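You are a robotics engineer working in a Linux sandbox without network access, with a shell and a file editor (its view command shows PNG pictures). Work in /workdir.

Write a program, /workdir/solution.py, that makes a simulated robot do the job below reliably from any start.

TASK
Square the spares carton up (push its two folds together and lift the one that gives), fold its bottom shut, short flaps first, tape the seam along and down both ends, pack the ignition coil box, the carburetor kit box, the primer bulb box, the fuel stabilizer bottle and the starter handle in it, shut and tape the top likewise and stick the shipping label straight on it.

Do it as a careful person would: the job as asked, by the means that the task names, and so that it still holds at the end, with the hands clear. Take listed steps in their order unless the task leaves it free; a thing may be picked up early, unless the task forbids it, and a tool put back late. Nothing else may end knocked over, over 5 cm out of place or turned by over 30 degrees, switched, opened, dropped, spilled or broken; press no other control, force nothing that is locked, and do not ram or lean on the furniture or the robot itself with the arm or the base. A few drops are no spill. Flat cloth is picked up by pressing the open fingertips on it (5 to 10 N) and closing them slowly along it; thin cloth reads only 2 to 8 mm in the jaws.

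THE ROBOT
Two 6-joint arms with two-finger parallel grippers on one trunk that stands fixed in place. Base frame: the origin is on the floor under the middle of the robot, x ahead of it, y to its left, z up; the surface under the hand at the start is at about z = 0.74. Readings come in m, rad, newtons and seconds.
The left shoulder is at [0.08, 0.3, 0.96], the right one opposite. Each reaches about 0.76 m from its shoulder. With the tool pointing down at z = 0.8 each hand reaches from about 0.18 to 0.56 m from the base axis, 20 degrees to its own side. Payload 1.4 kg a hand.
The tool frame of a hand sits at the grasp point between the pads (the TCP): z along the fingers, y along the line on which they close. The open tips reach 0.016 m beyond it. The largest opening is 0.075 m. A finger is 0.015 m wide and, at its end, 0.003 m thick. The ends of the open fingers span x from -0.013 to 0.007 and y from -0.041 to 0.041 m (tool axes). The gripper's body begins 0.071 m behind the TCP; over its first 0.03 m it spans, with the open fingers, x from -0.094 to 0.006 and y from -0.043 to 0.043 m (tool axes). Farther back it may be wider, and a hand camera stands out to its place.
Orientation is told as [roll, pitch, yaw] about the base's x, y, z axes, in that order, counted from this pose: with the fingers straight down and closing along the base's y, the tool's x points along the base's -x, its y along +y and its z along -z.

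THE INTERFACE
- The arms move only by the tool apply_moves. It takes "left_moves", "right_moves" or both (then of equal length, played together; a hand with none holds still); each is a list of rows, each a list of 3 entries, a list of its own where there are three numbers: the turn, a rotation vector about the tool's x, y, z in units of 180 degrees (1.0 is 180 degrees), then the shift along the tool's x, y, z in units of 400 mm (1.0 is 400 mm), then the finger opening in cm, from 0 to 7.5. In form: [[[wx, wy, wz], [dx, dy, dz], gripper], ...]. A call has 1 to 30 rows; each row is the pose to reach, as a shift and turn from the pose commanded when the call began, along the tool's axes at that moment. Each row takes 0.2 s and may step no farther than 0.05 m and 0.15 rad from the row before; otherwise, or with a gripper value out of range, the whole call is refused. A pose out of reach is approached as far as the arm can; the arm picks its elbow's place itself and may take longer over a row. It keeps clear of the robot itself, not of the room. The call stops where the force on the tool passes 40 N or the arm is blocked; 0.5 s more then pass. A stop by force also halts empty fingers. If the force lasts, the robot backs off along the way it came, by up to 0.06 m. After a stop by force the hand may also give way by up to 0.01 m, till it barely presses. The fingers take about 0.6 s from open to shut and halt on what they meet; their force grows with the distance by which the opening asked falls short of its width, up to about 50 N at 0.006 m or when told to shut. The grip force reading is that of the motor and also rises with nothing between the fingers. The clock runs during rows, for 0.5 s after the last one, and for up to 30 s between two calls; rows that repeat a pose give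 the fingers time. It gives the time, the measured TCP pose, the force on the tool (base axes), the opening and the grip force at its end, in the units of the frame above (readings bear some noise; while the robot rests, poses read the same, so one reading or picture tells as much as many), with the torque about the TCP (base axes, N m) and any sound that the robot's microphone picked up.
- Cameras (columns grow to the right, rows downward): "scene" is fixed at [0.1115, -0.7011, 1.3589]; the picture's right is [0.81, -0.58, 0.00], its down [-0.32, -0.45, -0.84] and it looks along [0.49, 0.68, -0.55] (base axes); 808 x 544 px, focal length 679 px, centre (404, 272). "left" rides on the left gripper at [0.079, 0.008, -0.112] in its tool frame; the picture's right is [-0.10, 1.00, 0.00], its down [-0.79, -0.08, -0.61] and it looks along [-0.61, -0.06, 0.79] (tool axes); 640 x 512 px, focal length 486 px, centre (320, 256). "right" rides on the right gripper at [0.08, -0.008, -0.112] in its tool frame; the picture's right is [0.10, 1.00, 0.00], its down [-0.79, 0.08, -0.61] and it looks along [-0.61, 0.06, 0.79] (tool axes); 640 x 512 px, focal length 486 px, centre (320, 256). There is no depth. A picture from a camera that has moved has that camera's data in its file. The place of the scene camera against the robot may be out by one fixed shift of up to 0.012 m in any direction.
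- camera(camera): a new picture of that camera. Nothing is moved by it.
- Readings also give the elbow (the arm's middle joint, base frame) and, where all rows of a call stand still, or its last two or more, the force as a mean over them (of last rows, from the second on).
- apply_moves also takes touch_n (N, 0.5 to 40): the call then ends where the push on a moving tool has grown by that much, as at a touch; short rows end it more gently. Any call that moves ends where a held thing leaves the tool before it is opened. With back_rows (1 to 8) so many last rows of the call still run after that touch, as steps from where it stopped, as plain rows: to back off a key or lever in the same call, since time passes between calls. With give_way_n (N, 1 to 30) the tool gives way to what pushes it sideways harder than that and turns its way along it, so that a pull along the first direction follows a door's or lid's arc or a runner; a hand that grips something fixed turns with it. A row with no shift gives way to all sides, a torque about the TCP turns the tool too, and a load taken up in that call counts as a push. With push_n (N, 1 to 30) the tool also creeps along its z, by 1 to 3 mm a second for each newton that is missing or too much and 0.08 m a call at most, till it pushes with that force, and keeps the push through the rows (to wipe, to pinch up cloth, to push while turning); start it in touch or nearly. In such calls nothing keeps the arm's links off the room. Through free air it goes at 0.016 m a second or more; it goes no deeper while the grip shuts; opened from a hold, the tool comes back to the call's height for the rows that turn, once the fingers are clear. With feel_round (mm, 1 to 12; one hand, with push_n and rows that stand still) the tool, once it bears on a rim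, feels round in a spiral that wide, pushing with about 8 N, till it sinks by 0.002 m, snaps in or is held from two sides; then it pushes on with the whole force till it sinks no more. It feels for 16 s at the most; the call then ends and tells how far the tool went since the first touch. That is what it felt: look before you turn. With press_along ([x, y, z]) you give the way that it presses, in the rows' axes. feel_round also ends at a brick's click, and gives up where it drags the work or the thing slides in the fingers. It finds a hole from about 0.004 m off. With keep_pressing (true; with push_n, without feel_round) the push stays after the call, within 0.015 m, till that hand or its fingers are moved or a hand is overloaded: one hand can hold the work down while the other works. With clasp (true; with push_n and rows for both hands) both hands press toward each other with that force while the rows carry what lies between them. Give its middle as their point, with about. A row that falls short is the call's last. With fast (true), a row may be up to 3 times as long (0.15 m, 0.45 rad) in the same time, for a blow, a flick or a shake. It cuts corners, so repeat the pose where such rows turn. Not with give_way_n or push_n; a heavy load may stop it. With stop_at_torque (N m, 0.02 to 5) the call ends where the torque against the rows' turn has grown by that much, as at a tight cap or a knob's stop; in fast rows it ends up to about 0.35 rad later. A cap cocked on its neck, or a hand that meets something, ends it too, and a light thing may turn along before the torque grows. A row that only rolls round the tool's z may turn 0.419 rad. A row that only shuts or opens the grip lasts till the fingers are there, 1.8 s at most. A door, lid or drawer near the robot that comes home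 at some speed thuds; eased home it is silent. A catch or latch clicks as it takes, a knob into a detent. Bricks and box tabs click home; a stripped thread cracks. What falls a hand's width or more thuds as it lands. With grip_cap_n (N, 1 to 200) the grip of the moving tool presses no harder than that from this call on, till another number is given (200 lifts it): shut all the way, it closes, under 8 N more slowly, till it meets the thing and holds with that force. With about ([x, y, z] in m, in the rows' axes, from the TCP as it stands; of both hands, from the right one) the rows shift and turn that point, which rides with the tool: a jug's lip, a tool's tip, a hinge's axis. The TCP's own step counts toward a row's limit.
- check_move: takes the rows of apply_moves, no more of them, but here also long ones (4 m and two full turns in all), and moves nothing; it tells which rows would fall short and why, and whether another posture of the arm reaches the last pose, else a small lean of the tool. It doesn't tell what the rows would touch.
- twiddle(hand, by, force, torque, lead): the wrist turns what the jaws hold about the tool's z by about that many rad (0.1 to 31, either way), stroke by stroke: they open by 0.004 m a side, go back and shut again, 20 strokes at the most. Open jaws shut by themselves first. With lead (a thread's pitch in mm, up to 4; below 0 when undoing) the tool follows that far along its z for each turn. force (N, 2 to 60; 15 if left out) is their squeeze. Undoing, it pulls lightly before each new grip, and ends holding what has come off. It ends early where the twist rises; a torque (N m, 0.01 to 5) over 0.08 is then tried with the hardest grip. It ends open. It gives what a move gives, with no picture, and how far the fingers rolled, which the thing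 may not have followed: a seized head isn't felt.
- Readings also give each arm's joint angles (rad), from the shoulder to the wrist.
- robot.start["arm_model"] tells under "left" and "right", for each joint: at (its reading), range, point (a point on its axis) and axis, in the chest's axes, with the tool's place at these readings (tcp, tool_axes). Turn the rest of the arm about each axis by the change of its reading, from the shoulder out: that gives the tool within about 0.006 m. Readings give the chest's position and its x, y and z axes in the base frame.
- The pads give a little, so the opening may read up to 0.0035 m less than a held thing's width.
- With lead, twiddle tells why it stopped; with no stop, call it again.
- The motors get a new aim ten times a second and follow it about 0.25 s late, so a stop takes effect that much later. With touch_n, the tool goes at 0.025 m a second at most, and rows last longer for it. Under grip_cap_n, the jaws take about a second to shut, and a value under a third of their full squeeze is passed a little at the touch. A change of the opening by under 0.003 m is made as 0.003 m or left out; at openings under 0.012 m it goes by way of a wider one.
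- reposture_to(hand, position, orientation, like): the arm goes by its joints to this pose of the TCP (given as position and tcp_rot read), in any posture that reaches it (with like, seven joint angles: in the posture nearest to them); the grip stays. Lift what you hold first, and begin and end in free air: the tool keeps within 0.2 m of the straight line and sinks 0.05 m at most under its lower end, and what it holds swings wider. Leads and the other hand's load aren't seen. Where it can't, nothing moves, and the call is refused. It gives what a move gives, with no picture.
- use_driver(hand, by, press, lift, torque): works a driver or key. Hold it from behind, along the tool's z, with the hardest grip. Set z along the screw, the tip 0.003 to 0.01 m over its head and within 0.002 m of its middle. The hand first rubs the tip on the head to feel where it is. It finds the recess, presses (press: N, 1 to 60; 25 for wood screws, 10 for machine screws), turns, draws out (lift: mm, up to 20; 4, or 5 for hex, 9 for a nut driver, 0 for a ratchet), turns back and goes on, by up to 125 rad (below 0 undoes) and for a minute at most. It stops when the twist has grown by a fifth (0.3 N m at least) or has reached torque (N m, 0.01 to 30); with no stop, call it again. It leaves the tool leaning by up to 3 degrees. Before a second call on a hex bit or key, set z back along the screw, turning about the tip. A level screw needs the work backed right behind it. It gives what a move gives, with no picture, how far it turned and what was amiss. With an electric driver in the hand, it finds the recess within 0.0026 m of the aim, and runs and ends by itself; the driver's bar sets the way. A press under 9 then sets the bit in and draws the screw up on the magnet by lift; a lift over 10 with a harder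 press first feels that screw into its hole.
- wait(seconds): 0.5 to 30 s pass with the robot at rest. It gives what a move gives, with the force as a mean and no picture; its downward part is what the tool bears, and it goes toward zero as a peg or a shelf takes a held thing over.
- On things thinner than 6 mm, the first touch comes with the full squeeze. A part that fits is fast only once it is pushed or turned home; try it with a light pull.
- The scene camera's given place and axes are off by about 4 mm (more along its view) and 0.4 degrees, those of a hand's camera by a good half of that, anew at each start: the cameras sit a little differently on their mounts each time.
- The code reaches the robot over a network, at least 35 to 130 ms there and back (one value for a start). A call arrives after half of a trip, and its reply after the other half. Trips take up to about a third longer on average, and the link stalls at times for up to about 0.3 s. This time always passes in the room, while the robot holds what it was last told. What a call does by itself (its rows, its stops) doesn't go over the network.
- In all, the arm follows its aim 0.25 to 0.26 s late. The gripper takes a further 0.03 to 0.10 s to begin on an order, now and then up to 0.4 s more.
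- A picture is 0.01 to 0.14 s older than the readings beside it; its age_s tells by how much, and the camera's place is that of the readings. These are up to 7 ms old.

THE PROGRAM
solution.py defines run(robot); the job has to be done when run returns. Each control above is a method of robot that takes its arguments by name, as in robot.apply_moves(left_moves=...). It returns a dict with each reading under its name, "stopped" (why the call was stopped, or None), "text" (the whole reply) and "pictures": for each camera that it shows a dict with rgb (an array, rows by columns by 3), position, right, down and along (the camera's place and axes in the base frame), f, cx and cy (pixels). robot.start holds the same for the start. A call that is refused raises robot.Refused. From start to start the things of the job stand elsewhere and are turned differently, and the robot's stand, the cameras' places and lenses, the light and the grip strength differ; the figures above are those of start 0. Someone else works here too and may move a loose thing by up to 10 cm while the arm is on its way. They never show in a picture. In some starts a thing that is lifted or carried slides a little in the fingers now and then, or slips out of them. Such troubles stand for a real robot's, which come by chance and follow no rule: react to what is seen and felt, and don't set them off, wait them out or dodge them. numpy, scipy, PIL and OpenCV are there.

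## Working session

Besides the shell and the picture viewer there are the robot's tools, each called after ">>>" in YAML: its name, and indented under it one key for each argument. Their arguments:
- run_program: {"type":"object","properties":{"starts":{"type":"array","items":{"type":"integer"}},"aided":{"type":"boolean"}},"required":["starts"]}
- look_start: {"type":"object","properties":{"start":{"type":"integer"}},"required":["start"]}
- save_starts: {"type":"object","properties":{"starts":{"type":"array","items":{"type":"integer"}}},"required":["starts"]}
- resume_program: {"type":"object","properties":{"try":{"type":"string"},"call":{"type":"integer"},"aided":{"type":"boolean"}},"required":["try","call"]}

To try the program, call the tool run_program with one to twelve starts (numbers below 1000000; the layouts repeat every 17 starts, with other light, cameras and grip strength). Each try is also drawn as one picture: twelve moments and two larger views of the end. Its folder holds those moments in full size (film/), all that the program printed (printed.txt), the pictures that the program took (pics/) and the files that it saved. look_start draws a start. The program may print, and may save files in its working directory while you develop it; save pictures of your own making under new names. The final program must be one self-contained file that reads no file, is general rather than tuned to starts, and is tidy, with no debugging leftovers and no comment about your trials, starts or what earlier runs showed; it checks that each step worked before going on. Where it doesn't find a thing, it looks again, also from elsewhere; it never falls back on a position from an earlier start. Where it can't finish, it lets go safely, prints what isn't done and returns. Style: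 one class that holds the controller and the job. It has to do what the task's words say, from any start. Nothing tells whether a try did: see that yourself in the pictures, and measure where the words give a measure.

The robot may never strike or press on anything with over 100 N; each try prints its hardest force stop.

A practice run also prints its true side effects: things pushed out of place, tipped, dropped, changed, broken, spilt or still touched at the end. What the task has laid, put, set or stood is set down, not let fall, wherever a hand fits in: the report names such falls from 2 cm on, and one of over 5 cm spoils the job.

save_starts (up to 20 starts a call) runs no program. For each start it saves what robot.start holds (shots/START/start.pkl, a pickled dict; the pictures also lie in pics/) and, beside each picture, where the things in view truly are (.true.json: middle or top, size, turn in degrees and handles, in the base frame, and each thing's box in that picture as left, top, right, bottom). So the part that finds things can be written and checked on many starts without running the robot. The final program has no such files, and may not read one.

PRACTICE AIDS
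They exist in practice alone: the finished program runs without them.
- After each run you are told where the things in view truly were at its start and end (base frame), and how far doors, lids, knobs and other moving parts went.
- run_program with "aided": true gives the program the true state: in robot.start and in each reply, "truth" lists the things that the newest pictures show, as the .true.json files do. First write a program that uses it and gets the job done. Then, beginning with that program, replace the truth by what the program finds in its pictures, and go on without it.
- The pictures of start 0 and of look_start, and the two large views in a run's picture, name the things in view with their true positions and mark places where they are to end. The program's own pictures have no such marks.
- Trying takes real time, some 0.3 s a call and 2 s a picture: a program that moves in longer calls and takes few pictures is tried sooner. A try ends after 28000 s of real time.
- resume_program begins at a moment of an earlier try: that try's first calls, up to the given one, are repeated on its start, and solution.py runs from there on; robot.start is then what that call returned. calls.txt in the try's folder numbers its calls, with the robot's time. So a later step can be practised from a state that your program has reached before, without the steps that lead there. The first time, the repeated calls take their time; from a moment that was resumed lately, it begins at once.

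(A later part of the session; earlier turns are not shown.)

```bash
cd /workdir && cat mk.py && cat src/j_run.py && cat src/z_dev.py && cat e32.py
```

```text
import glob,re,py_compile
s=''.join(open(f).read() for f in sorted(glob.glob('/workdir/src/[a-y]_*.py')))
s=''.join(l for l in s.splitlines(True) if not l.rstrip().endswith('#D'))
s=s.rstrip()+"""


def run(robot):
    packer = Packer(robot)
    packer.work(packer.steps())
"""
assert '#D' not in s
open('/workdir/solution.py','w').write(s); py_compile.compile('/workdir/solution.py',doraise=True)
print(len(s.splitlines()),'lines; long:',[i+1 for i,l in enumerate(s.splitlines()) if len(l)>140])

    # ------------------------------------------------------------ the whole job

    def open_top(self):
        self.stand(TOP, self.across)
        self.splay(TOP, SHORT, -80)

    def let_go(self):
        """Takes the hands off what they touch, and sets down what they hold where it came from."""
        self.move({h: [(*self.pose(h), None, ZERO)] for h in HANDS}, speed=0.05, strict=False)
        for h in HANDS:
            self.back_off(h)
        for h, hand in self.hand.items():
            if hand.load in WARES:
                self.put(h, self.homes[hand.load])

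    def recover(self):
        """Lets go, and looks at the carton and for what has fallen. What fell over the carton and isn't beside it lies in it."""
        self.let_go()
        if self.across:
            self.see_carton()
        if self.astray:
            name, h = self.astray
            try:
                self.see(name, h)
            except RuntimeError:
                if name in SPARES and not self.packed(name):
                    raise
            if name in SPARES:
                self.homes.pop(name, None)
            self.astray = None

    def attempt(self, step, *args):
        """Does a step; after a failure it lets go, looks and tries again. Tells whether the step was done."""
        for self.failures in range(7):
            try:
                if self.failures:
                    self.recover()
                step(*args)
                return True
            except Exception as trouble:
                print("Trouble:", trouble)
                self.note()  #D
        return False

    def begin(self):
        self.survey()
        self.choose_places()

    def steps(self):
        def shut(end, name):
            return [(f"folding the {name}'s short flaps", self.shut_short, end),
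                    (f"folding the {name}'s long flaps", self.shut_long, end), (f"taping the {name}", self.tape, end)]

        return [("finding the things", self.begin), ("squaring the carton up", self.square_up), *shut(BOTTOM, "bottom"),
                ("standing the carton upright", self.open_top), *[(f"packing the {name}", self.pack, name) for name in SPARES],
                *shut(TOP, "top"), ("labelling the carton", self.label), ("checking the label", self.check_label),
                ("putting the tape gun back", self.return_gun)]

    def work(self, steps):
        while steps and self.attempt(*steps[0][1:]):
            self.mark(steps[0][0])  #D
            steps = steps[1:]
        if steps:
            self.attempt(self.let_go)
            print("Not done:", ", ".join(step[0] for step in steps))
        for h in HANDS:
            self.attempt(self.park, h)


from scipy.optimize import least_squares
import pickle, os, time as _time, traceback
np.set_printoptions(precision=4, suppress=True, linewidth=220)
_LOG = open("log.txt", "w") if os.getcwd() != "/workdir" else __import__("sys").stdout
_print = print
def print(*a): _LOG.write(" ".join(str(x) for x in a) + "\n"); _LOG.flush()
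WN = ["front", "right", "back", "left"]
class Spy:
    def __init__(s, robot, dev): s.robot, s.dev, s.start, s.Refused = robot, dev, robot.start, robot.Refused
    def __getattr__(s, name):
        def call(**kw):
            r = getattr(s.robot, name)(**kw); s.dev.n += 1; s.dev.upd(r)
            x = [l for l in r.get("text", "").split("\n") if l and not l.startswith(("t:", "left_", "right_", "chest", "right joints", "left joints", "stops so far"))]
            if r.get("stopped") or "out of reach" in r.get("text", ""): print("  STOP", s.dev.n, x)
            elif name != "camera" and x: print("  TEXT", s.dev.n, x)
            return r
        return call
def true_pose(t, n): return vec(*t["centre"][:2], t["yaw"] - 90 * (n == "starter handle"))
class Dev(Packer):
    def __init__(s, robot, state=None):
        s.n = 0; s.k = 0; s.T = {}; s.seen = {}; s.upd(robot.start); s._fake = getattr(robot, "rows", None) == 0
        start = robot.start
        if state:
            first = pickle.load(open(f"/workdir/runs/{state[0]}/pics.pkl", "rb"))
            robot.start = start = dict(first, **{k: v for k, v in start.items() if k != "pictures"})
        else: pickle.dump(start, open("pics.pkl", "wb"))
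        super().__init__(Spy(robot, s))
        if state:
            pickle.dump(first, open("pics.pkl", "wb"))
            f = open(f"/workdir/runs/{state[0]}/states.pkl", "rb"); got = None
            try:
                while True:
                    n, b = pickle.load(f)
                    if n <= state[1]: got = b
            except EOFError: pass
            s.__dict__.update(pickle.loads(got)); s.n = state[1]
            for c in [s.carton, s.across, s.slanted, *s.maybe]:
                if c and not hasattr(c, "taped"): c.taped = ()
            for h in HANDS:
                if not hasattr(s.hand[h], "grasp"): s.hold(h)
    def upd(s, r):
        if r.get("truth"): s.seen = {t["name"].replace("red ", ""): t for t in r["truth"]}; s.T.update(s.seen)
    def keep(s, picture, shot, cover):
        if s._fake: return
        rec = dict(n=s.n, t=s.reading["t"], png=cv2.imencode(".png", shot["rgb"], [16, 1])[1], cover=np.float32(cover), truth=s.seen,
                   **{k: v for k, v in vars(picture).items() if k != "image"})
        picture.n = s.n
        with open("pics.pkl", "ab") as f: pickle.dump(rec, f)
    def off(s, name, thing):
        if name == "carton":
            c = s.true_carton(s.T)
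            if c is None: return "?"
            R = thing.axes @ c.axes.T
            return "%.0f %.0f %.0f mm %.1f deg sk %.0f/%.0f" % (*(1e3 * (thing.origin - c.origin)), np.degrees(rotvec_of(R))[2], thing.skew, c.skew)
        if name not in s.T: return "at %.3f %.3f %.0f" % (*thing.origin[:2], heading(thing.axes[:, 0]))
        t = true_pose(s.T[name], name)
        return "%.0f %.0f mm %.1f deg" % (*(1e3 * (thing.origin[:2] - t[:2])), wrap(heading(thing.axes[:, 0]) - t[2], 180 if "box" in name else 360))
    def judge(s, name, found):
        print("   find", name[:7], f"#{s.n}", " | ".join(s.off(name, t) + " %.2f %d" % (sh, t.seen) for t, sh in sorted(found, key=lambda x: -x[1])[:2]))
    def mark(s, name):
        print("MARK", name, "call", s.n, "t", s.reading["t"], "cpu %.0f" % _time.process_time()); s.save()
    def save(s):
        b = pickle.dumps({k: v for k, v in s.__dict__.items() if k not in ("robot", "reading", "turns") and not k.startswith("_") and not callable(v)})
        with open("states.pkl", "ab") as f: pickle.dump((s.n, b), f)
    def play(s, rows, *a, **kw):
        s.save()
        try: return super().play(rows, *a, **kw)
        finally: s.save()
    def true_carton(s, T=None):
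        T = s.seen if T is None else T
        c = altered(s.carton) if s.carton else make_carton(ZERO, np.eye(3), 2.); c.flaps = c.flaps.copy(); names = {"spares carton": 0}
        for i, w in enumerate(WN):
            if i: names[f"spares carton {w} wall"] = i
            for e, en in enumerate(("bottom", "top")):
                n = f"spares carton {w} {en} flap"; names[n] = 4 + 4 * e + i
                if n in T: c.flaps[e, i] = T[n]["now"]
            if i and f"spares carton {w} wall" in T: a = T[f"spares carton {w} wall"]["now"]; c.skew = 180 - a if i == 2 else a
        c0 = altered(c, origin=ZERO, axes=np.eye(3)); P = panels(c0); A, B = [], []
        for n, k in names.items():
            if n in T:
                A.append(P[k][0]); B.append(T[n]["centre"])
                if k >= 4: A.append(flap_frame(c0, k // 4 - 1, k % 4, 0)[0]); B.append(T[n]["pivot"])
        if len(A) < 4: return None
        A, B = np.array(A), np.array(B); R = Rotation.align_vectors(B - B.mean(0), A - A.mean(0))[0].as_matrix()
        c.axes, c.origin = R, B.mean(0) - R @ A.mean(0); c.known = [k for n, k in names.items() if n in T]
        return c
    def show(s, c):
        if c is None: return "unseen"
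        z = c.axes[:, 2]; f = lambda e: " ".join("%d" % c.flaps[e, i] if 4 + 4 * e + i in getattr(c, "known", range(12)) else "?" for i in range(4))
        return f"at {c.origin.round(3)} x {heading(c.axes[:, 0]):.1f} z {z.round(2)} skew {c.skew:.0f} bot [{f(0)}] top [{f(1)}]"
    def rep(s, *hands):
        for h in hands or HANDS:
            (p, R), (a, Ra) = s.pose(h), s.aim(h)
            print(f"  #{s.n} t={s.reading['t']} {h[0]} pt", s.point(h).round(3), "e", (1e3 * (s.point(h) - a - Ra @ s.hand[h].contact)).round(1), "deg", np.degrees(rotvec_of(R @ Ra.T)).round(1), "F", s.reading[h + "_ft_force"], "w", s.reading[h + "_width"], s.reading[h + "_grasp_force"])
    def snap(s, name, *cams):
        s.k += 1; T = {}
        for c in cams or ("scene",):
            p = s.robot.camera(camera=c)["pictures"][c]; T.update(s.seen)
            cv2.imwrite(f"s{s.k:02d}_{name}_{c}.jpg", np.ascontiguousarray(p["rgb"][:, :, ::-1]), [1, 90])
        c = s.true_carton(T); print("==", name, f"#{s.n}", s.show(c)); return c
    def true_things(s):
        s.things = {n: make_thing(vec(*t["centre"][:2], TABLE if n not in SPARES else t["foot_top_z"][0]), about(UP, true_pose(t, n)[2])) for n, t in s.T.items() if n in SHAPES}
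    def trace(s, name, *cams):
        s.snap(name, "scene", *cams); s.rep()
    def sweep(s,works,goal):
        ok=super().sweep(works,goal)
        if s._fake:
            s.move({w.hand:[w.at(goal)] for w in works})
            for w in works: w.angle=goal
        return ok or s._fake
    def note(s):
        print("    at", " < ".join(f"{f.name}:{f.lineno}" for f in traceback.extract_tb(__import__("sys").exc_info()[2])[::-1][:5]), f"#{s.n}"); s.snap("trouble")
def run(robot):
    d = Dev(robot)
    try: d.work(d.steps())
    except Exception: print(traceback.format_exc()[-900:])
    d.snap("end")
```

```bash
cd /workdir && cat src/a_geo.py src/b_things.py
```

```text
"""Squares a flat carton up, shuts and tapes its bottom, packs it, shuts and tapes its top and labels it."""
import re
from collections import Counter
from functools import cache, reduce
from contextlib import suppress
from itertools import product
from types import SimpleNamespace

import cv2
import numpy as np
from scipy.sparse import csr_matrix
from scipy.sparse.csgraph import dijkstra
from scipy.spatial.transform import Rotation

HANDS = ("left", "right")
SIDE = {"left": 1, "right": -1}
OTHER = {"left": "right", "right": "left"}
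X, Y, UP = np.eye(3)
ZERO = np.zeros(3)
DOWN = np.diag([-1.0, 1.0, -1.0])
CUBE = np.array(list(product((-1, 0, 1), repeat=3)))
TABLE = 0.74

# The arms: which of the seven readings are real joints, how stiff they are (N m / rad), the lag that
# their friction leaves (rad) and how far they give beyond what their motors read (rad / N m).
JOINTS = [0, 1, 3, 4, 5, 6]
STIFFNESS = np.array([80.0, 80.0, 80.0, 10.0, 10.0, 10.0])
FRICTION = np.array([0.007, 0.007, 0.010, 0.009, 0.007, 0.009])
FLEX = np.radians([0.09, 0.09, 0.12, 0.3, 0.3, 0.3])
TIP = np.array([-0.003, 0.0, 0.016])
COLUMN, ARM_BALLS = np.array([0.06, 0.3, 0.0]), 11


# ---------------------------------------------------------------- geometry

def vec(*values):
    return np.array(values, float)


def norm(v):
    return np.linalg.norm(v, axis=-1)


def unit(v):
    return v / (norm(v)[..., None] + 1e-12)


def sin(degrees):
    return np.sin(np.radians(degrees))


def cos(degrees):
    return np.cos(np.radians(degrees))


def wrap(degrees, period=360):
    return (degrees + period / 2) % period - period / 2


def heading(v):
    return np.degrees(np.arctan2(v[1], v[0]))


def level(degrees):
    """The level unit vector with this heading."""
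    return vec(cos(degrees), sin(degrees), 0)


def turn(rotvec):
    return Rotation.from_rotvec(rotvec).as_matrix()


def about(axis, degrees):
    return turn(np.multiply.outer(np.radians(degrees), axis))


def rotvec_of(R):
    return Rotation.from_matrix(R).as_rotvec()


def frame(z, x):
    """The axes with z as given and x as near to the given as can be."""
    z = unit(z)
    x = unit(x - z * (x @ z))
    return np.stack([x, np.cross(z, x), z], 1)


def box_distance(points, boxes):
    """Signed distances of points (..., 3) from boxes (centre, axes, half sizes): (..., boxes)."""
    centre, axes, half = (np.array(part) for part in zip(*boxes))
    local = points @ axes.transpose(1, 0, 2).reshape(3, -1) - np.einsum("bi,bij->bj", centre, axes).ravel()
    out = np.abs(local.reshape(*points.shape[:-1], -1, 3)) - half
    beyond = np.maximum(out, 0)
    return np.sqrt(np.einsum("...i,...i", beyond, beyond)) + np.minimum(out.max(-1), 0)


def moved(boxes, origin, axes):
    return [(origin + axes @ c, axes @ R, half) for c, R, half in boxes]


# ---------------------------------------------------------------- arms

def make_arm(model, chest, chest_axes):
    """An arm's geometry in the base frame, with its errors: joint offsets (6), base shift (3), camera mount (6)."""
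    axis = unit(np.array(model["axis"])[JOINTS] @ chest_axes)
    return SimpleNamespace(
        at=np.array(model["at"])[JOINTS], range=np.array(model["range"])[JOINTS],
        point=np.array(model["point"])[JOINTS] @ chest_axes + chest, axis=axis,
        skew=np.array([np.cross(np.eye(3), a) for a in axis]),
        tcp=np.array(model["tcp"]) @ chest_axes + chest,
        tool=Rotation.from_matrix((np.array(model["tool_axes"]) @ chest_axes).T).as_matrix(), error=np.zeros(15))


def forward(arm, q):
    """For joint angles (n, 6): the tool's places and axes, and a point on each joint's axis and its direction."""
    d = np.atleast_2d(q) - arm.at
    R, t = np.broadcast_to(np.eye(3), (len(d), 3, 3)), np.zeros((len(d), 3))
    points, axes = [], []
    for i, K in enumerate(arm.skew):
        points.append(R @ arm.point[i] + t)
        axes.append(R @ arm.axis[i])
        R = R @ (np.eye(3) + np.sin(d[:, i, None, None]) * K + (1 - np.cos(d[:, i, None, None])) * (K @ K))
        t = points[-1] - R @ arm.point[i]
    return R @ arm.tcp + t, R @ arm.tool, np.stack(points, 1), np.stack(axes, 1)


def inverse(arm, p, R):
    """Joint angles for tool poses (n, 3), (n, 3, 3) in closed form, and how far inside their ranges they lie."""
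    p, R = np.atleast_2d(p), R.reshape(-1, 3, 3)
    across, z0 = arm.axis[1], arm.tool[:, 2]
    out0 = np.cross(across, UP)

    def planar(v):
        return v @ out0 + 1j * v[2]

    wrist0 = arm.point[5] + arm.axis[5] * ((arm.point[4] - arm.point[5]) @ arm.axis[5])
    upper, fore = planar(arm.point[2] - arm.point[1]), planar(arm.point[3] - arm.point[2])
    wrist = p + R @ (arm.tool.T @ (wrist0 - arm.tcp)) - arm.point[0]
    swing = np.arctan2(wrist[:, 1], wrist[:, 0])
    out = np.stack([np.cos(swing), np.sin(swing), 0 * swing], 1)
    z = R[:, :, 2]
    pitch = -np.angle(((z * out).sum(1) + 1j * z[:, 2]) / planar(z0))
    span = ((wrist * out).sum(1) + 1j * wrist[:, 2] - planar(wrist0 - arm.point[3]) * np.exp(-1j * pitch)
            - planar(arm.point[1] - arm.point[0]))
    stretch = (abs(span) ** 2 - abs(upper) ** 2 - abs(fore) ** 2) / (2 * abs(upper) * abs(fore))
    elbow = np.arccos(np.clip(stretch, -1, 1)) + np.angle(fore / upper)
    shoulder = -np.angle(span / (upper + fore * np.exp(-1j * elbow)))
    yaw = np.arcsin(np.clip((z * np.cross(UP, out)).sum(1), -1, 1)) - np.arcsin(z0 @ across)
    link = planar(arm.axis[4]) * np.exp(-1j * pitch)
    link = out * link.real[:, None] + UP * link.imag[:, None]
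    roll = np.angle((arm.axis[4] @ (arm.tool[:, 0] + 1j * arm.tool[:, 1])) / (link * (R[:, :, 0] + 1j * R[:, :, 1])).sum(1))
    q = arm.at + np.stack([
        np.sign(arm.axis[0, 2]) * (swing - np.arctan2(out0[1], out0[0])), shoulder, elbow, pitch - shoulder - elbow,
        yaw * np.sign(np.cross(arm.axis[4], z0) @ across), roll * np.sign(arm.axis[5] @ z0)], 1)
    middle = arm.range.mean(1)
    q = (q - middle + np.pi) % (2 * np.pi) - np.pi + middle
    margin = np.minimum(q - arm.range[:, 0], arm.range[:, 1] - q).min(1)
    return q, np.min([margin, 1.2 * (0.99 - stretch), 3 * (norm(wrist[:, :2]) - 0.06)], 0)


def joint_torques(points, axes, at, force):
    """The torques about the joints of a force (n, 3) that acts at (n, 3)."""
    return (np.cross(axes, at[:, None] - points) * np.reshape(force, (-1, 1, 3))).sum(2)


def own_weight(arm, q):
    """The torques of the arm's own weight about its joints."""
    p, R, P, A = forward(arm, q)
    lumps = np.stack([(P[:, 1] + P[:, 2]) / 2, P[:, 2], (P[:, 2] + P[:, 3]) / 2, P[:, 3], P[:, 4], P[:, 5],
                      p + R @ vec(-0.04, 0, -0.08)], 1)
    mass = (vec(2, 2, 3, 3, 4, 5, 6) > np.arange(6)[:, None]) * vec(1, 0.4, 0.6, 0.4, 0.4, 0.4, 0.7)
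    lever = mass @ lumps - mass.sum(1)[:, None] * P
    return -9.81 * (A[..., 0] * lever[..., 1] - A[..., 1] * lever[..., 0])


def hand_balls(side, opening):
    """Balls (x, y, z, radius) in the tool's axes that fill the hand; the first four are the fingertips."""
    gap = opening / 200
    balls = [(x, s * (gap + 0.0015), 0.0135, 0.0025) for s in (-1, 1) for x in (-0.006, 0.0)]
    for z, back, radius in ((0.003, -0.011, 0.003), (-0.008, -0.016, 0.004), (-0.02, -0.03, 0.006),
                            (-0.034, -0.05, 0.008), (-0.048, -0.068, 0.01), (-0.062, -0.086, 0.011)):
        for x in np.linspace(back + radius, 0.006 - radius, int((0.006 - back) / (2.6 * radius)) + 1):
            balls += [(x, s * (gap + radius), z, radius) for s in (-1, 1)]
    balls += [(x, y, -0.086, 0.017) for x in (-0.079, -0.044, -0.009) for y in (-0.029, 0, 0.029)]
    balls += [(-0.044, 0, -0.115, 0.034), (-0.044, 0, -0.15, 0.034)]
    balls += [(0.01, side * 0.004, -0.125, 0.012), (0.035, side * 0.006, -0.125, 0.009),
              (0.058, side * 0.007, -0.124, 0.009), (0.087, side * 0.008, -0.123, 0.021)]
    return np.array(balls)


def arm_balls(arm, q, carried):
    """Centres (n, m, 3) and radii (m) of the balls that fill the hand with what it carries, and the arm."""
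    p, R, P, A = forward(arm, q)
    upper, fore = P[:, 2] - P[:, 1], P[:, 3] - P[:, 2]
    crank = 0.06 * unit(np.cross(fore, A[:, 1]))
    wrist = p + R @ vec(-0.044, 0, -0.167)
    links = [P[:, 1] + f * upper for f in (0.3, 0.55, 0.8, 1.0)]
    links += [P[:, 2] + f * fore + (1 - f) * crank for f in (0.2, 0.4, 0.6, 0.8, 1.0)]
    links += [(P[:, 3] + wrist) / 2, wrist + 0.055 * unit(P[:, 4] - wrist)]
    centres = np.concatenate([p[:, None] + carried[:, :3] @ R.transpose(0, 2, 1), np.stack(links, 1)], 1)
    return centres + arm.error[6:9], np.r_[carried[:, 3], 0.04, 0.04, 0.04, 0.048, 0.048, np.full(6, 0.038)]


def tool_turns(step=10, rolls=24):
    """Tool orientations spread evenly over all that point down or about level."""
    count = int(41253 / step ** 2)
    height = 1 - 2 * (np.arange(count) + 0.5) / count
    aims = [frame(level(137.508 * i) * np.sqrt(1 - h * h) + h * UP, X + 0.01 * Y) for i, h in enumerate(height) if h < 0.1]
    return (np.array(aims)[:, None] @ turn(np.outer(np.arange(rolls) * 2 * np.pi / rolls, UP))).reshape(-1, 3, 3)


def touching(point, normal, R):
    """The TCP's place at which the shut fingertips, turned as R (..., 3, 3), touch a face at this point."""
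    reach = 0.004 * np.abs(normal @ R[..., 0].T) + 0.003 * np.abs(normal @ R[..., 1].T)
    return point - R @ TIP + np.multiply.outer(reach, normal)


# ---------------------------------------------------------------- the things of the job

LENGTH, WIDTH, HEIGHT, CARD, FLAP = 0.21, 0.15, 0.096, 0.0035, 0.075
FLAT = vec((LENGTH + WIDTH) / 2 + CARD, HEIGHT / 2 + FLAP, 1)
BOTTOM, TOP = 0, 1
LONG, SHORT = (0, 2), (1, 3)
CREASE = (0.3, 0.23)
FURNITURE = [(vec(0.5, 0, TABLE - 0.05), np.eye(3), vec(0.6, 0.9, 0.05)),
             (vec(0.05, 0, 0.8), np.eye(3), vec(0.125, 0.445, 0.065)),
             (vec(0, 0, 1.3), np.eye(3), vec(0.05, 0.05, 0.5))]

# The tape gun as it lies on its side: x from the handle to the roller, z up from the table. The roller's middle is
# given as it sags when the gun is held by its handle.
ROLLER, ROLLER_RADIUS = vec(0.1425, -0.048, 0.024), 0.012
ROLL, HANDLE = vec(0.039, 0.008, 0.031), vec(-0.0875, -0.0185, 0.0285)
GUN_BOXES = [(HANDLE, np.eye(3), vec(0.066, 0.011, 0.017)), (ROLL, np.eye(3), vec(0.05, 0.05, 0.027)),
             (vec(0.115, -0.027, 0.028), about(UP, -40), vec(0.047, 0.017, 0.028))]
GUN_BALLS = np.array([(*(HANDLE + x * X), 0.018) for x in (-0.05, -0.02, 0.01, 0.04)]
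                     + [(*(ROLL + 0.036 * level(a) + z * UP), 0.018) for a in range(0, 360, 45) for z in (-0.012, 0.012)]
                     + [(*(ROLLER + vec(x, y, z)), 0.012) for x, y in ((0, 0), (-0.022, 0.016), (-0.045, 0.025))
                        for z in (-0.011, 0.007, 0.021)])
GUN_GRASP = vec(-0.04, -0.0185, 0.023), np.diag([1.0, -1.0, -1.0])

# How far the roller goes down the ends and how near to an edge, how hard it presses, and how the gun's nose
# leads (degrees) at places along the seam.
LEGS, BRINK, ROLLER_FORCE, GUN_SAG = 0.046, 0.01, 5.5, 0.007
LEANS = [-0.1, -0.02, 0.1, 0.12], [0, -5, -44, -48]


def make_spare(size, slot, stretch, width):
    size = vec(*size)
    balls = np.c_[CUBE[1::3] * (size - size[2]) / 2 + size[2] / 2 * UP, np.full(9, size[2] / 2 + 0.002)]
    return SimpleNamespace(size=size, slot=vec(*slot), stretch=stretch, width=width, squeeze=15, weight=0.7,
                           middle=size[2] / 2 * UP, balls=balls)


# The spares in the order of packing: the size (the jaws close along y), the place on the carton's floor (along,
# across, up), and the stretch of x and the width at which to grip. What is tall goes to the middle, so that the
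# short flaps can be creased down into the carton.
SPARES = {"carburetor kit box": make_spare((0.075, 0.048, 0.024), (-0.045, -0.032, 0), (-0.024, 0.024), 0.048),
          "fuel stabilizer bottle": make_spare((0.088, 0.044, 0.026), (0.046, -0.032, 0), (-0.026, 0.006), 0.044),
          "ignition coil box": make_spare((0.085, 0.052, 0.036), (0, 0.031, 0), (-0.02, 0.02), 0.052),
          "primer bulb box": make_spare((0.05, 0.04, 0.032), (0, -0.039, 0.026), (-0.008, 0.008), 0.04),
          "starter handle": make_spare((0.044, 0.078, 0.02), (0, 0.029, 0.036), (0.013, 0.013), 0.0245)}
WARES = SPARES | {"tape gun": SimpleNamespace(width=0.023, squeeze=200, weight=4.5, middle=vec(0.022, -0.006, 0.028), balls=GUN_BALLS)}

# The label's feeder has its front toward -y, and the label juts out over it. A label that is held droops by so many degrees.
LABEL, LABEL_END = vec(0.076, 0.114, 0), vec(0, -0.083, 0.075)
PEEL, CORNER_PEEL = vec(0, -0.072, 0.054), vec(0, -0.025, 0.075)
LAYING = (45, 0.03), (5,), (5, 0.03, 0.04)
FEEDER_EDGE, LABEL_ASIDE, DROOP = vec(0, -0.06, 0.074), 0.028, 14
LABEL_BOX = (LABEL_END + LABEL[1] / 2 * Y, np.eye(3), LABEL / 2 + 0.0002 * UP)
SHAPES = {name: [(spare.size[2] / 2 * UP, np.eye(3), spare.size / 2)] for name, spare in SPARES.items()}
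SHAPES["starter handle"] = [(vec(-0.012, 0, 0.01), np.eye(3), vec(0.01, 0.039, 0.01)),
                            (vec(0.01, 0, 0.01), np.eye(3), vec(0.012, 0.0105, 0.008))]
SHAPES["tape gun"] = GUN_BOXES
SHAPES["label feeder"] = [(0.0375 * UP, np.eye(3), vec(0.06, 0.059, 0.0375)), LABEL_BOX]
SHAPES["label"] = [LABEL_BOX]
SHAPES["leaflet"] = [(vec(0, -0.048, 0.133), about(X, 70), vec(0.21, 0.141, 0.003)),
                     (vec(0, 0.048, 0.133), about(X, -70), vec(0.215, 0.15, 0.004)), (0.06 * UP, np.eye(3), vec(0.21, 0.05, 0.06))]
SHAPES["unknown"] = [(vec(0.3, 0, 0.8), np.eye(3), vec(0.8, 0.9, 0.05)), (vec(0.7, 0, 0.8), np.eye(3), vec(0.36, 0.9, 0.2))]


def disc(centre, radius, half_height):
    return [(centre, about(UP, a), vec(radius * cos(11), radius * sin(15), half_height)) for a in range(0, 180, 30)]


# What the things look like: their parts, each with its colours. The first colour tells the thing from the others.
LOOKS = {name: [([(*SHAPES[name][0][:2], SHAPES[name][0][2] - 0.0006)], key + " grey white")]
         for name, key in zip(SPARES, ("green", "red", "blue", "orange card", "dark"))}
LOOKS["fuel stabilizer bottle"] = [([(vec(-0.01, 0, 0.013), np.eye(3), vec(0.0335, 0.0215, 0.0105)),
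                                     (vec(0.0335, 0, 0.013), np.eye(3), vec(0.0095, 0.0087, 0.008))], "red grey white"),
                                   ([(vec(-0.01, 0, 0.025), np.eye(3), vec(0.0245, 0.0137, 0.001))], "white")]
LOOKS["starter handle"] = [([(vec(-0.012, 0, 0.0115), np.eye(3), vec(0.0085, 0.0365, 0.005))]
                            + [(vec(0.008, s * 0.005, 0.011), about(UP, -s * 17), vec(0.012, 0.005, 0.005)) for s in (-1, 1)], "dark")]
LOOKS["leaflet"] = [(SHAPES["leaflet"][:1], "white card")]
LOOKS["label feeder"] = [([(vec(0, 0.003, 0.0365), np.eye(3), vec(0.0575, 0.053, 0.036)), LABEL_BOX], "dark grey white"),
                         ([LABEL_BOX], "white")]
LOOKS["tape gun"] = [([(HANDLE, np.eye(3), vec(0.065, 0.01, 0.015))], "red"), (disc(ROLL, 0.053, 0.024), "card red orange")]
LOOKS["label"] = [([LABEL_BOX], "white")]

# The ways in which things can rest on the table.
RESTS = dict.fromkeys(LOOKS, [np.eye(3)]) | dict.fromkeys(SPARES, [np.eye(3), about(X, -90), about(Y, -90)])
RESTS["tape gun"] = [np.eye(3), about(X, 180)]
ON_TABLE = ["tape gun", "label feeder", "leaflet", *list(SPARES)[::-1]]


def make_thing(origin, axes):
    return SimpleNamespace(origin=origin, axes=axes)


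def make_carton(origin, axes, skew=90.0):
    """A carton: x along it, z to its top, the front wall at +y. Flaps: bottom and top of front, right, back, left."""
    return SimpleNamespace(origin=origin, axes=axes, skew=skew, flaps=np.zeros((2, 4)), taped=())


def altered(thing, **changes):
    return SimpleNamespace(**{**vars(thing), **changes})


def shifted(thing, change):
    """The thing, shifted by x, y and turned about the upright by so many degrees."""
    return altered(thing, origin=thing.origin + vec(*change[:2], 0), axes=about(UP, change[2]) @ thing.axes)


def bent(carton, end, flaps, angle):
    angles = carton.flaps.copy()
    angles[end, list(flaps)] = angle
    return altered(carton, flaps=angles)


def walls(carton):
    """For each wall: its middle, the direction along it, the direction into the carton and half its length."""
    rise = WIDTH * vec(cos(carton.skew), -sin(carton.skew), 0)
    a, b = -LENGTH / 2 * X, LENGTH / 2 * X
    corners = carton.origin + (np.array([a, b, b + rise, a + rise, a]) - rise / 2) @ carton.axes.T
    along = unit(np.diff(corners, axis=0))
    inward = np.cross(along, carton.axes[:, 2])
    return (corners[:-1] + corners[1:]) / 2 - inward * CARD / 2, along, inward, vec(LENGTH, WIDTH, LENGTH, WIDTH) / 2


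def flap_frame(carton, end, wall, angle):
    """A flap's hinge, the direction from there to its edge, and its outer face's normal."""
    middle, _, inward, _ = walls(carton)
    out = (2 * end - 1) * carton.axes[:, 2]
    hinge = middle[wall] + out * (HEIGHT / 2 - CARD * (wall % 2))
    return hinge, out * cos(angle) + inward[wall] * sin(angle), out * sin(angle) - inward[wall] * cos(angle)


def panels(carton):
    """The four walls, the four bottom flaps and the four top flaps as boxes."""
    middle, along, inward, half = walls(carton)
    z, rim = carton.axes[:, 2], HEIGHT / 2 - CARD * (np.arange(4) % 2)
    boxes = [(middle[i], np.stack([along[i], z, inward[i]], 1), vec(half[i], rim[i], CARD / 2)) for i in range(4)]
    for end, i in product((BOTTOM, TOP), range(4)):
        out, c, s = (2 * end - 1) * z, cos(carton.flaps[end, i]), sin(carton.flaps[end, i])
        edge = out * c + inward[i] * s
        boxes.append((middle[i] + out * rim[i] + edge * FLAP / 2, np.stack([along[i], edge, out * s - inward[i] * c], 1),
                      vec(half[i] - 0.003, FLAP / 2, CARD / 2)))
    return boxes


def lowest(boxes):
    return min(c[2] - np.abs(R[2]) @ half for c, R, half in boxes)


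def standing(carton, **changes):
    """The carton, changed, at the height at which it rests on the table."""
    carton = altered(carton, **changes)
    return altered(carton, origin=carton.origin + (TABLE - lowest(panels(carton))) * UP)


def flat_carton(x, y, bearing):
    """The carton as it lies flat on its front wall; the fold that gives points along the bearing."""
    return standing(make_carton(vec(x, y, 0), about(UP, bearing) @ about(X, -90), 2.0))


def opened(carton, skew):
    """The carton with its walls at this angle and its front wall where it was."""
    return altered(carton, skew=skew, origin=carton.origin + walls(carton)[0][0] - walls(altered(carton, skew=skew))[0][0])


def parts_of(name, thing):
    """What a thing looks like where it is: boxes and their colours."""
    if name == "carton":
        return [(panels(thing), "card")]
    return [(moved(boxes, thing.origin, thing.axes), colours) for boxes, colours in LOOKS[name]]


def lying(name, spot, axes, floor=TABLE):
    """A thing that is turned so and rests on a floor, with its origin over the spot."""
    return make_thing(vec(*spot[:2], floor - lowest(moved(SHAPES[name], ZERO, axes))), axes)


def crown(name, thing):
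    """The middle of a spare's top, on whichever side it rests."""
    middle = thing.origin + thing.axes @ SPARES[name].middle
    return vec(*middle[:2], TABLE + np.abs(thing.axes[2]) @ SPARES[name].size)


def twins(name, thing):
    """The poses in which a spare looks much as in this one."""
    flipped = altered(thing, origin=thing.origin + thing.axes @ (-0.024 * X * (name == "starter handle")))
    return [shifted(thing, (0, 0, 90)), shifted(flipped, (0, 0, 180))] * bool(name in SPARES and thing.axes[2, 2] > 0.5)


def apart(a, b):
    """How far two poses of a small thing differ."""
    return norm(a.origin - b.origin) + 0.04 * norm(rotvec_of(a.axes.T @ b.axes))


def gripping(thing, grasp):
    """The tool's pose for a grasp, which is its place and axes in the thing's own."""
    return thing.origin + thing.axes @ grasp[0], thing.axes @ grasp[1]


def jaw_width(name, grasp):
    """How wide a thing is between the jaws."""
    return SPARES[name].size[2] if abs(grasp[1][2, 1]) > 0.5 else WARES[name].width


def seam(carton, toward=150):
    """The middle of the carton's upper face, and the direction along it."""
    along = level(heading(carton.axes[:, 0]))
    return carton.origin + (HEIGHT + CARD) / 2 * UP, along * np.sign(along @ level(toward))


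def tape_way(carton):
    """The roller's way up one end, along the seam and down the other: on each face its first and last spot, and the normal."""
    top, along = seam(carton)
    first, last = top - (LENGTH / 2 + CARD) * along, top + (LENGTH / 2 + CARD) * along
    return [(first - LEGS * UP, first - BRINK * UP, -along), (first + BRINK * along, last - BRINK * along, UP),
            (last - BRINK * UP, last - LEGS * UP, along)]


def gun_pose(grasp, carton, spot, normal, gap=0.0, lean=None):
    """The tool pose that puts the roller over a spot of the carton, with the gun's nose leading by lean degrees."""
    (top, along), roller = seam(carton), spot + (ROLLER_RADIUS + gap) * normal
    lean = np.interp((roller - top) @ along, *LEANS) if lean is None else lean
    axes = frame(np.cross(UP, along), along * sin(lean) - UP * cos(lean))
    return gripping(make_thing(roller - axes @ ROLLER, axes), grasp)


def gun_poses(grasp, carton):
    """Tool poses all along the tape's way."""
    way = tape_way(carton)
    return [gun_pose(grasp, carton, way[0][0], way[0][2], 0.01)] + [
        gun_pose(grasp, carton, spot, normal) for first, last, normal in way for spot in np.linspace(first, last, 5 if normal[2] else 2)]
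```

```bash
cd /workdir && cat src/d_move.py
```

```text
class Packer:
    """The controller of both arms, and the job."""

    def __init__(self, robot):
        self.robot, self.reading = robot, robot.start
        chest, chest_axes = np.array(self.reading["chest position"]), np.array(self.reading["chest axes"])
        self.arm = {h: make_arm(self.reading["arm_model"][h], chest, chest_axes) for h in HANDS}
        self.hand = {h: SimpleNamespace(grip=7.5) for h in HANDS}
        self.turns, self.random, self.failures = tool_turns(), np.random.default_rng(0), 0
        self.things, self.carton, self.maybe, self.scene_error, self.tints = {}, None, [], np.zeros(6), {}
        self.table, self.across, self.slanted, self.pinch = (ZERO, np.eye(3), np.full(3, np.inf)), None, None, None
        self.heard, self.runs, self.empty_grip = "", 0, 0.0
        self.astray, self.doubts, self.homes, self.sealed = None, Counter(), {}, set()
        for h in HANDS:
            (p, R), (eye, axes) = self.read_pose(h), camera_pose(self.reading["pictures"][h])
            self.arm[h].mount = (eye - p) @ R, R.T @ axes
            self.hold(h)
            self.resync(h)

    # ------------------------------------------------------------ where the arms are

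    def angles(self, h):
        return np.array(self.reading[h + "_joint angles"])[JOINTS]

    def read_pose(self, h):
        turned = Rotation.from_euler("xyz", self.reading[h + "_tcp_rot"]).as_matrix()
        return np.array(self.reading[h + "_position"]), turned @ DOWN

    def load_torques(self, h, q, push):
        """The torques about the joints of what the hand carries and of the answer to its push."""
        hand = self.hand[h]
        p, R, P, A = forward(self.arm[h], q)
        return joint_torques(P, A, p + R @ hand.middle, -hand.weight * UP) - joint_torques(P, A, p + R @ hand.contact, push)

    def posture(self, h):
        """The joint angles as they truly are."""
        arm, q = self.arm[h], self.angles(h)
        return q + arm.error[:6] + FLEX * (own_weight(arm, q) + self.load_torques(h, q, self.hand[h].push))[0]

    def pose_at(self, h, q):
        p, R, _, _ = forward(self.arm[h], q)
        return p[0] + self.arm[h].error[6:9], R[0]

    def pose(self, h):
        return self.pose_at(h, self.posture(h))

    def aim(self, h):
        return self.pose_at(h, self.hand[h].q)

    def point(self, h):
        """Where the point that the hand works with is."""
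        p, R = self.pose(h)
        return p + R @ self.hand[h].contact

    def felt(self, h):
        """The force with which the hand pushes, from how far it has stayed behind its aim."""
        hand = self.hand[h]
        p, R, P, A = forward(self.arm[h], hand.q)
        levers = np.cross(A[0], p + R @ hand.contact - P[0]) / (STIFFNESS * FRICTION)[:, None]
        return hand.push + np.linalg.lstsq(levers, (hand.q - self.posture(h)) / FRICTION, rcond=None)[0]

    def solve(self, h, p, R):
        return inverse(self.arm[h], p - self.arm[h].error[6:9], R)

    def resync(self, h):
        hand = self.hand[h]
        hand.push, hand.lag, hand.trim = ZERO, np.zeros(6), np.zeros(6)
        hand.q, hand.command = self.posture(h), self.read_pose(h)

    def aim_here(self, h):
        """Has the motors aim at the pose that the hand has; a call that is cut short leaves their aim unknown."""
        self.resync(h)
        with suppress(self.robot.Refused):
            self.reading = self.robot.reposture_to(hand=h, position=self.reading[h + "_position"],
                                                   orientation=self.reading[h + "_tcp_rot"], like=self.reading[h + "_joint angles"])

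    def hold(self, h, name=None, grasp=None):
        """Notes what a hand holds, and how."""
        hand = self.hand[h]
        hand.load, hand.grasp, hand.weight, hand.middle, hand.contact, hand.held = name, grasp, 0.0, ZERO, TIP, np.zeros((0, 4))
        if name in WARES:
            ware, (place, axes) = WARES[name], grasp
            hand.weight, hand.middle = ware.weight, (ware.middle - place) @ axes
            hand.contact = (ROLLER - place) @ axes if name == "tape gun" else TIP
            hand.held = np.c_[(ware.balls[:, :3] - place) @ axes, ware.balls[:, 3]]

    def held_thing(self, h, grasp=None):
        (p, R), (place, axes) = self.pose(h), grasp or self.hand[h].grasp
        return make_thing(p - R @ axes.T @ place, R @ axes.T)

    def check_holds(self):
        """Notes what has left a hand as lying on the table below it."""
        for h, hand in self.hand.items():
            if hand.load in WARES and self.reading[h + "_width"] < jaw_width(hand.load, hand.grasp) - 0.012:
                name, thing = hand.load, self.held_thing(h)
                self.things[name], self.astray = lying(name, thing.origin, about(UP, heading(thing.axes[:, 0]))), (name, h)
                self.hold(h)
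                raise RuntimeError(f"the {name} has slipped out of the {h} hand")
            if hand.load == "label" and self.reading[h + "_grasp_force"] < 1.12 * self.empty_grip:
                self.hold(h)
                raise RuntimeError("the label isn't between the fingers")

    # ------------------------------------------------------------ moving

    def play(self, rows, strict=False, **options):
        """Runs {hand: (postures, grips, pushes)}, with aims that make up for load, friction and the arms' errors."""
        aims, lags = {}, {}
        for h, (q, grip, push) in rows.items():
            arm, hand = self.arm[h], self.hand[h]
            load, lags[h] = self.load_torques(h, q, push), [hand.lag]
            for step in np.diff(q, axis=0, prepend=[hand.q]):
                lags[h].append(np.clip(lags[h][-1] + step / 0.002, -1, 1))
            motors = (q - arm.error[:6] - FLEX * (own_weight(arm, q) + load) - load / STIFFNESS
                      + FRICTION * lags[h][1:] + hand.trim)
            p, R, _, _ = forward(arm, np.clip(motors, arm.range[:, 0] + 0.01, arm.range[:, 1] - 0.01))
            aims[h] = np.r_[[hand.command[0]], p], np.r_[[hand.command[1]], R]
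        shifts = {h: np.diff(p, axis=0) for h, (p, _) in aims.items()}
        turns = {h: rotvec_of(R[:-1].transpose(0, 2, 1) @ R[1:]) for h, (_, R) in aims.items()}
        parts = np.max([np.maximum(norm(shifts[h]) / 0.048, norm(turns[h]) / 0.145) for h in rows], 0).astype(int) + 1
        index, share = np.repeat(np.arange(len(parts)), parts), np.concatenate([np.arange(1, n + 1) / n for n in parts])
        aims = {h: (p[index] + shifts[h][index] * share[:, None], R[index] @ turn(turns[h][index] * share[:, None]))
                for h, (p, R) in aims.items()}
        first = 0
        while first < len(index):
            steps = {}
            for h, (p, R) in aims.items():
                p0, R0 = self.hand[h].command
                steps[h] = rotvec_of(R0.T @ R[first:first + 30]) / np.pi, (p[first:first + 30] - p0) @ R0 / 0.4
            wide = np.flatnonzero(np.max([norm(w) for w, _ in steps.values()], 0) > 0.9)
            count = wide[0] if len(wide) else min(30, len(index) - first)
            self.reading = self.robot.apply_moves(**options, **{
                h + "_moves": [[w[k].tolist(), d[k].tolist(), float(rows[h][1][index[first + k]])] for k in range(count)]
                for h, (w, d) in steps.items()})
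            self.heard += " ".join(re.findall("heard: .*", self.reading["text"]))
            short = re.search(r"out of reach.*?row (\d+)", self.reading["text"])
            first += int(short[1]) if short else count
            for h, (q, grip, push) in rows.items():
                hand, k = self.hand[h], index[first - 1]
                hand.q, hand.grip, hand.push, hand.lag = q[k], grip[k], push[k], lags[h][k + 1]
                hand.command = aims[h][0][first - 1], aims[h][1][first - 1]
            stopped = self.reading["stopped"]
            reset = [h for h in HANDS if stopped or f"{h} hand out of reach" in self.reading["text"]]
            for h in reset:
                self.aim_here(h)
            self.check_holds()
            if reset and strict:
                raise RuntimeError(stopped or "a hand fell short of its way")
            if reset:
                return False
        return True

    def move(self, ways, speed=0.12, hold=0, strict=True, **options):
        """Moves along straight lines through {hand: [(p, R, grip, push), ...]}; what is left out or None stays."""
        last = {h: (*self.aim(h), self.hand[h].grip, self.hand[h].push) for h in ways}
        rows = {h: [] for h in ways}
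        for i in range(max(len(way) for way in ways.values())):
            ends = {}
            for h, way in ways.items():
                given = (*way[min(i, len(way) - 1)], None, None, None)
                ends[h] = [old if new is None else new for old, new in zip(last[h], given)]
            turns = {h: rotvec_of(last[h][1].T @ ends[h][1]) for h in ways}
            count = 1 + int(max(max(norm(ends[h][0] - last[h][0]) / (0.2 * speed), norm(turns[h]) / min(0.12, 2 * speed),
                                    norm(ends[h][3] - last[h][3]) / 2.5) for h in ways))
            for h, share in product(ways, np.arange(1, count + 1) / count):
                (p0, R0, _, f0), (p1, _, grip, f1) = last[h], ends[h]
                rows[h].append((p0 + (p1 - p0) * share, R0 @ turn(turns[h] * share), grip, f0 + (f1 - f0) * share))
            last = ends
        for h in ways:
            p, R, grip, push = (np.array(part) for part in zip(*rows[h] + rows[h][-1:] * hold))
            q, margin = self.solve(h, p, R)
            if margin.min() < min(-0.04, margin[0] - 0.02):
                raise RuntimeError(f"the {h} hand can't reach where it has to go")
            rows[h] = q, grip, push
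        self.play(rows, strict, **options)

    def settle(self, *hands, within=0.0012, rounds=3):
        """Trims the aims till the hands have come to rest where they should, unless they bear on something."""
        for _ in range(rounds):
            rows = {}
            for h in hands:
                hand, (p, R) = self.hand[h], self.aim(h)
                if norm(self.point(h) - p - R @ hand.contact) > within and norm(vec(*self.reading[h + "_ft_force"])) < 14:
                    miss = hand.q - self.posture(h)
                    hand.trim = hand.trim + np.where(np.abs(miss) > 0.0015, miss, 0)
                    rows[h] = np.array([hand.q] * 2), [hand.grip] * 2, np.array([hand.push] * 2)
            if not rows or not self.play(rows):
                return

    def nudge(self, h, shift=ZERO, grip=None, push=None, **options):
        self.move({h: [(self.aim(h)[0] + shift, None, grip, push)]}, **options)

    def wait(self, seconds):
        self.reading = self.robot.wait(seconds=seconds)

    # ------------------------------------------------------------ keeping clear

    def obstacles(self, *without):
        things = {name: moved(SHAPES[name], thing.origin, thing.axes) for name, thing in self.things.items()}
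        things["carton"] = panels(self.carton) if self.carton else []
        return FURNITURE + [box for name, boxes in things.items() if name not in without for box in boxes]

    def balls(self, h, q=None, grip=None):
        hand = self.hand[h]
        carried = np.r_[hand_balls(SIDE[h], hand.grip if grip is None else grip), hand.held]
        return arm_balls(self.arm[h], hand.q if q is None else q, carried)

    @staticmethod
    def gaps(balls, boxes, other=None):
        """How far each ball (n, m) is from the boxes and from the other arm's balls."""
        centres, radii = balls
        low, high = centres.min((0, 1)) - 0.09, centres.max((0, 1)) + 0.09
        near = [b for b in boxes if (np.abs(b[0] - (low + high) / 2) < (high - low) / 2 + np.abs(b[1]) @ b[2]).all()]
        gap = box_distance(centres, near).min(-1) if near else np.full(centres.shape[:2], 0.1)
        if other is not None:
            there, sizes = other[0][0], other[1]
            square = (centres ** 2).sum(-1)[..., None] - 2 * centres @ there.T + (there ** 2).sum(-1)
            gap = np.minimum(gap, (np.sqrt(np.maximum(square, 0)) - sizes).min(-1) - 0.008)
        hand = centres[:, :-ARM_BALLS]
        columns = np.hypot(hand[..., 0] - COLUMN[0], np.abs(hand[..., 1]) - COLUMN[1]) - 0.075
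        gap[:, :-ARM_BALLS] = np.minimum(gap[:, :-ARM_BALLS], columns + np.maximum(hand[..., 2] - 1.05, 0))
        return gap - radii

    def ease(self, h, p, R, grip, boxes, touched=(), other=None):
        """Rates tool poses: 1 and more is at ease, under 0 is out of reach or in the way of something.

        The fingertips may touch the boxes named so, and the rest of the hand needs less room the nearer it is to them."""
        q, margin = self.solve(h, p, R)
        rating = (margin - 0.02) / 0.12
        for chunk in np.array_split(np.flatnonzero(rating > 0), 1 + (rating > 0).sum() // 200):
            if len(chunk):
                balls = self.balls(h, q[chunk], grip)
                away = norm(balls[0][0][:, None] - balls[0][0][:4]).min(1)
                need = np.minimum(0.002 + 0.2 * away, 0.015)
                room = np.minimum(self.gaps(balls, boxes, other) / np.maximum(need, 0.006),
                                  np.where(away > 0, (self.gaps(balls, touched) + 0.001) / need, 9))
                rating[chunk] = np.minimum(rating[chunk], room.min(1))
        return rating

    def best(self, h, stages, costs, grip=0):
        """The best candidate and its worth. A stage: the candidates' poses, the boxes to avoid and to touch, other balls."""
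        rating, costs = np.full(len(costs), 1.3), costs + 0.15 * min(self.failures, 4) * self.random.random(len(costs))
        for p, R, *_ in stages:
            rating = np.minimum(rating, (self.solve(h, p, R)[1] - 0.02) / 0.12)
        order = np.argsort(costs - rating)
        order = order[rating[order] > 0]
        found, worth = None, -np.inf
        for first in range(0, len(order), 150):
            keep = order[first:first + 150]
            for p, R, *around in stages:
                keep = keep[(rating[keep] > 0) & (rating[keep] - costs[keep] > worth)]
                if len(keep):
                    rating[keep] = np.minimum(rating[keep], self.ease(h, p[keep], R[keep], grip, *around))
            for k in keep[rating[keep] > 0]:
                if rating[k] - costs[k] > worth:
                    found, worth = k, rating[k] - costs[k]
        return found, worth

    def share(self, options, stages_of):
        """The best of several options {hand: its part in a job}, with each hand's candidate, and its worth."""
        found, worth = None, -np.inf
        for option in options:
            alone = {h: self.best(h, *stages_of(option, h)) for h in option}
            first = min(option, key=lambda h: alone[h][1])
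            picks, least = {first: alone[first][0]}, alone[first][1]
            if least > worth and OTHER[first] in option:
                k, (stages, costs) = picks[first], stages_of(option, OTHER[first])
                others = [self.balls(first, self.solve(first, p[k], R[k])[0], 0) for p, R, *_ in stages_of(option, first)[0]]
                picks[OTHER[first]], second = self.best(OTHER[first], [(*s, other) for s, other in zip(stages, others)], costs)
                least = min(least, second)
            if least > worth:
                found, worth = (option, picks), least
        return found, worth

    def route(self, h, goal, grip, without=()):
        """Postures that lead to the goal posture clear of everything, or None. What the hand holds is carried low."""
        arm, start, boxes, other = self.arm[h], self.hand[h].q, self.obstacles(*without), self.balls(OTHER[h])
        grip = max(grip, self.hand[h].grip)
        ends = self.balls(h, np.array([start, goal]), grip)
        end_gaps = self.gaps(ends, boxes, other)

        def line(a, b):
            return np.linspace(a, b, int(np.abs(b - a).max() / 0.04) + 2)[1:]

        def margins(q):
            return inverse(arm, *forward(arm, q)[:2])[1]

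        def clear(q, room):
            balls = self.balls(h, q, grip)
            need = np.min([gap - 0.002 + 0.15 * norm(balls[0] - at) for at, gap in zip(ends[0], end_gaps)], 0)
            return (self.gaps(balls, boxes, other) > np.minimum(need, room)).all(1) & (margins(q) > min(0.08, least) - 0.01)

        def backed_off(q):
            p, R = self.pose_at(h, q)
            shifts = [d * way for d in (0.04, 0.08, 0.12, 0.16) for way in (UP, -R[:, 2], unit(UP - R[:, 2]))]
            near, margin = self.solve(h, p + np.array(shifts), np.array([R] * len(shifts)))
            return near[margin > 0.02]

        def stations(count, room):
            """Postures with room to spare round the straight way, half of them not far over the table."""
            shares = np.clip(self.random.uniform(-0.3, 1.3, (2 * count, 1)), 0, 1)
            q = start + (goal - start) * shares + self.random.normal(0, 0.55 * self.random.random((2 * count, 1)), (2 * count, 6))
            p, R, _, _ = forward(arm, q[count:])
            q[count:] = inverse(arm, np.c_[p[:, :2], self.random.uniform(0.85, 1.15, count)], R)[0]
            q = np.clip(q, arm.range[:, 0] + 0.05, arm.range[:, 1] - 0.05)
            return [posture for part in np.array_split(q, count // 100) for posture in part[clear(part, room + 0.013)]]

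        def shortest(nodes, room):
            lengths = (np.abs(nodes[:, None] - nodes) * vec(2, 2, 1.5, 1, 1, 0.8)).max(2)
            high = 5 * np.maximum(forward(arm, nodes)[0][:, 2] - 0.95, 0) * bool(self.hand[h].load)
            linked = lengths <= np.sort(lengths)[:, :30].max(1, keepdims=True)
            costs, tried = csr_matrix((linked | linked.T) * (lengths + 0.1) * (1 + high + high[:, None])), set()
            for _ in range(400):
                onward, way = dijkstra(costs, indices=1, return_predecessors=True)[1], [0]
                while way[-1] not in (1, -9999):
                    way.append(onward[way[-1]])
                if way[-1] != 1:
                    return None
                for a, b in set(zip(way, way[1:])) - tried:
                    tried.add((a, b))
                    if not clear(line(nodes[a], nodes[b]), room).all():
                        costs[a, b] = costs[b, a] = np.inf
                        way = []
                if way:
                    return np.concatenate([line(nodes[a], nodes[b]) for a, b in zip(way, way[1:])])
            return None

        least = margins(np.array([start, goal])).min()
        for count, room in ((300, 0.034), (300, 0.022), (700, 0.022)):
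            if clear(line(start, goal), room).all():
                return line(start, goal)
            way = shortest(np.array([start, goal, *backed_off(start), *backed_off(goal), *stations(count, room)]), room)
            if way is not None:
                return way
        return None

    def travel(self, h, p, R, grip=None, without=()):
        """Takes a hand to a pose through free air."""
        hand = self.hand[h]
        grip = hand.grip if grip is None else grip
        goal, margin = self.solve(h, p, R)
        for _ in range(3 if margin[0] > -0.02 else 0):
            way = self.route(h, goal[0], grip, without)
            if way is None:
                self.back_off(h)
                continue
            way = np.r_[[hand.q], way]
            places, axes, _, _ = forward(self.arm[h], way)
            steps = np.max([norm(np.diff(places, axis=0)) / 0.045, np.abs(np.diff(way, axis=0)).max(1) / 0.14,
                            norm(rotvec_of(axes[:-1].transpose(0, 2, 1) @ axes[1:])) / 0.135], 0)
            run = np.r_[0, np.cumsum(steps + 1e-9)]
            at = np.r_[np.linspace(0, max(run[-1] - 0.4, 0), int(run[-1]) + 2)[1:], run[-1]]
            q = np.stack([np.interp(at, run, joint) for joint in way.T], 1)
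            hand.trim = np.zeros(6)
            if self.play({h: (q, [grip] * len(q), np.zeros((len(q), 3)))}):
                return
        raise RuntimeError(f"the {h} hand found no free way")

    def reach(self, ways):
        """Takes the hands to the beginnings of their ways on the carton, in whichever order works."""
        for first in sorted(ways, key=lambda h: norm(self.aim(OTHER[h])[0] - ways[h][0][0]), reverse=True):
            if len(ways) > 1 and self.route(first, self.solve(first, *ways[first][0][:2])[0][0], ways[first][0][2]) is not None:
                break
        else:
            self.park(OTHER[first])
        for h in sorted(ways, key=lambda h: h != first):
            self.travel(h, *ways[h][0][:3])
        self.check_carton()

    def back_off(self, h):
        """Takes a hand's push off, and the hand a little way back from what it touches."""
        (p, R), ways = self.pose(h), unit(np.delete(CUBE, 13, 0))
        worth = ways @ unit(UP - R[:, 2] - unit(self.hand[h].push))
        for distance in (0.01, 0.02, 0.04):
            q, margin = self.solve(h, p + distance * ways, np.array([R] * len(ways)))
            gaps = self.gaps(self.balls(h, q), self.obstacles(), self.balls(OTHER[h])).min(1)
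            worth = worth + 40 * np.minimum(gaps, 0.015) + 20 * np.minimum(margin, 0)
        self.move({h: [(p, R, None, ZERO), (p + 0.04 * ways[worth.argmax()],)]}, speed=0.05, strict=False)

    def park(self, h):
        out = 35 * SIDE[h]
        self.travel(h, COLUMN * vec(1, SIDE[h], 1) + 0.25 * level(out) + 1.05 * UP, about(UP, out) @ about(Y, -25) @ DOWN)
```

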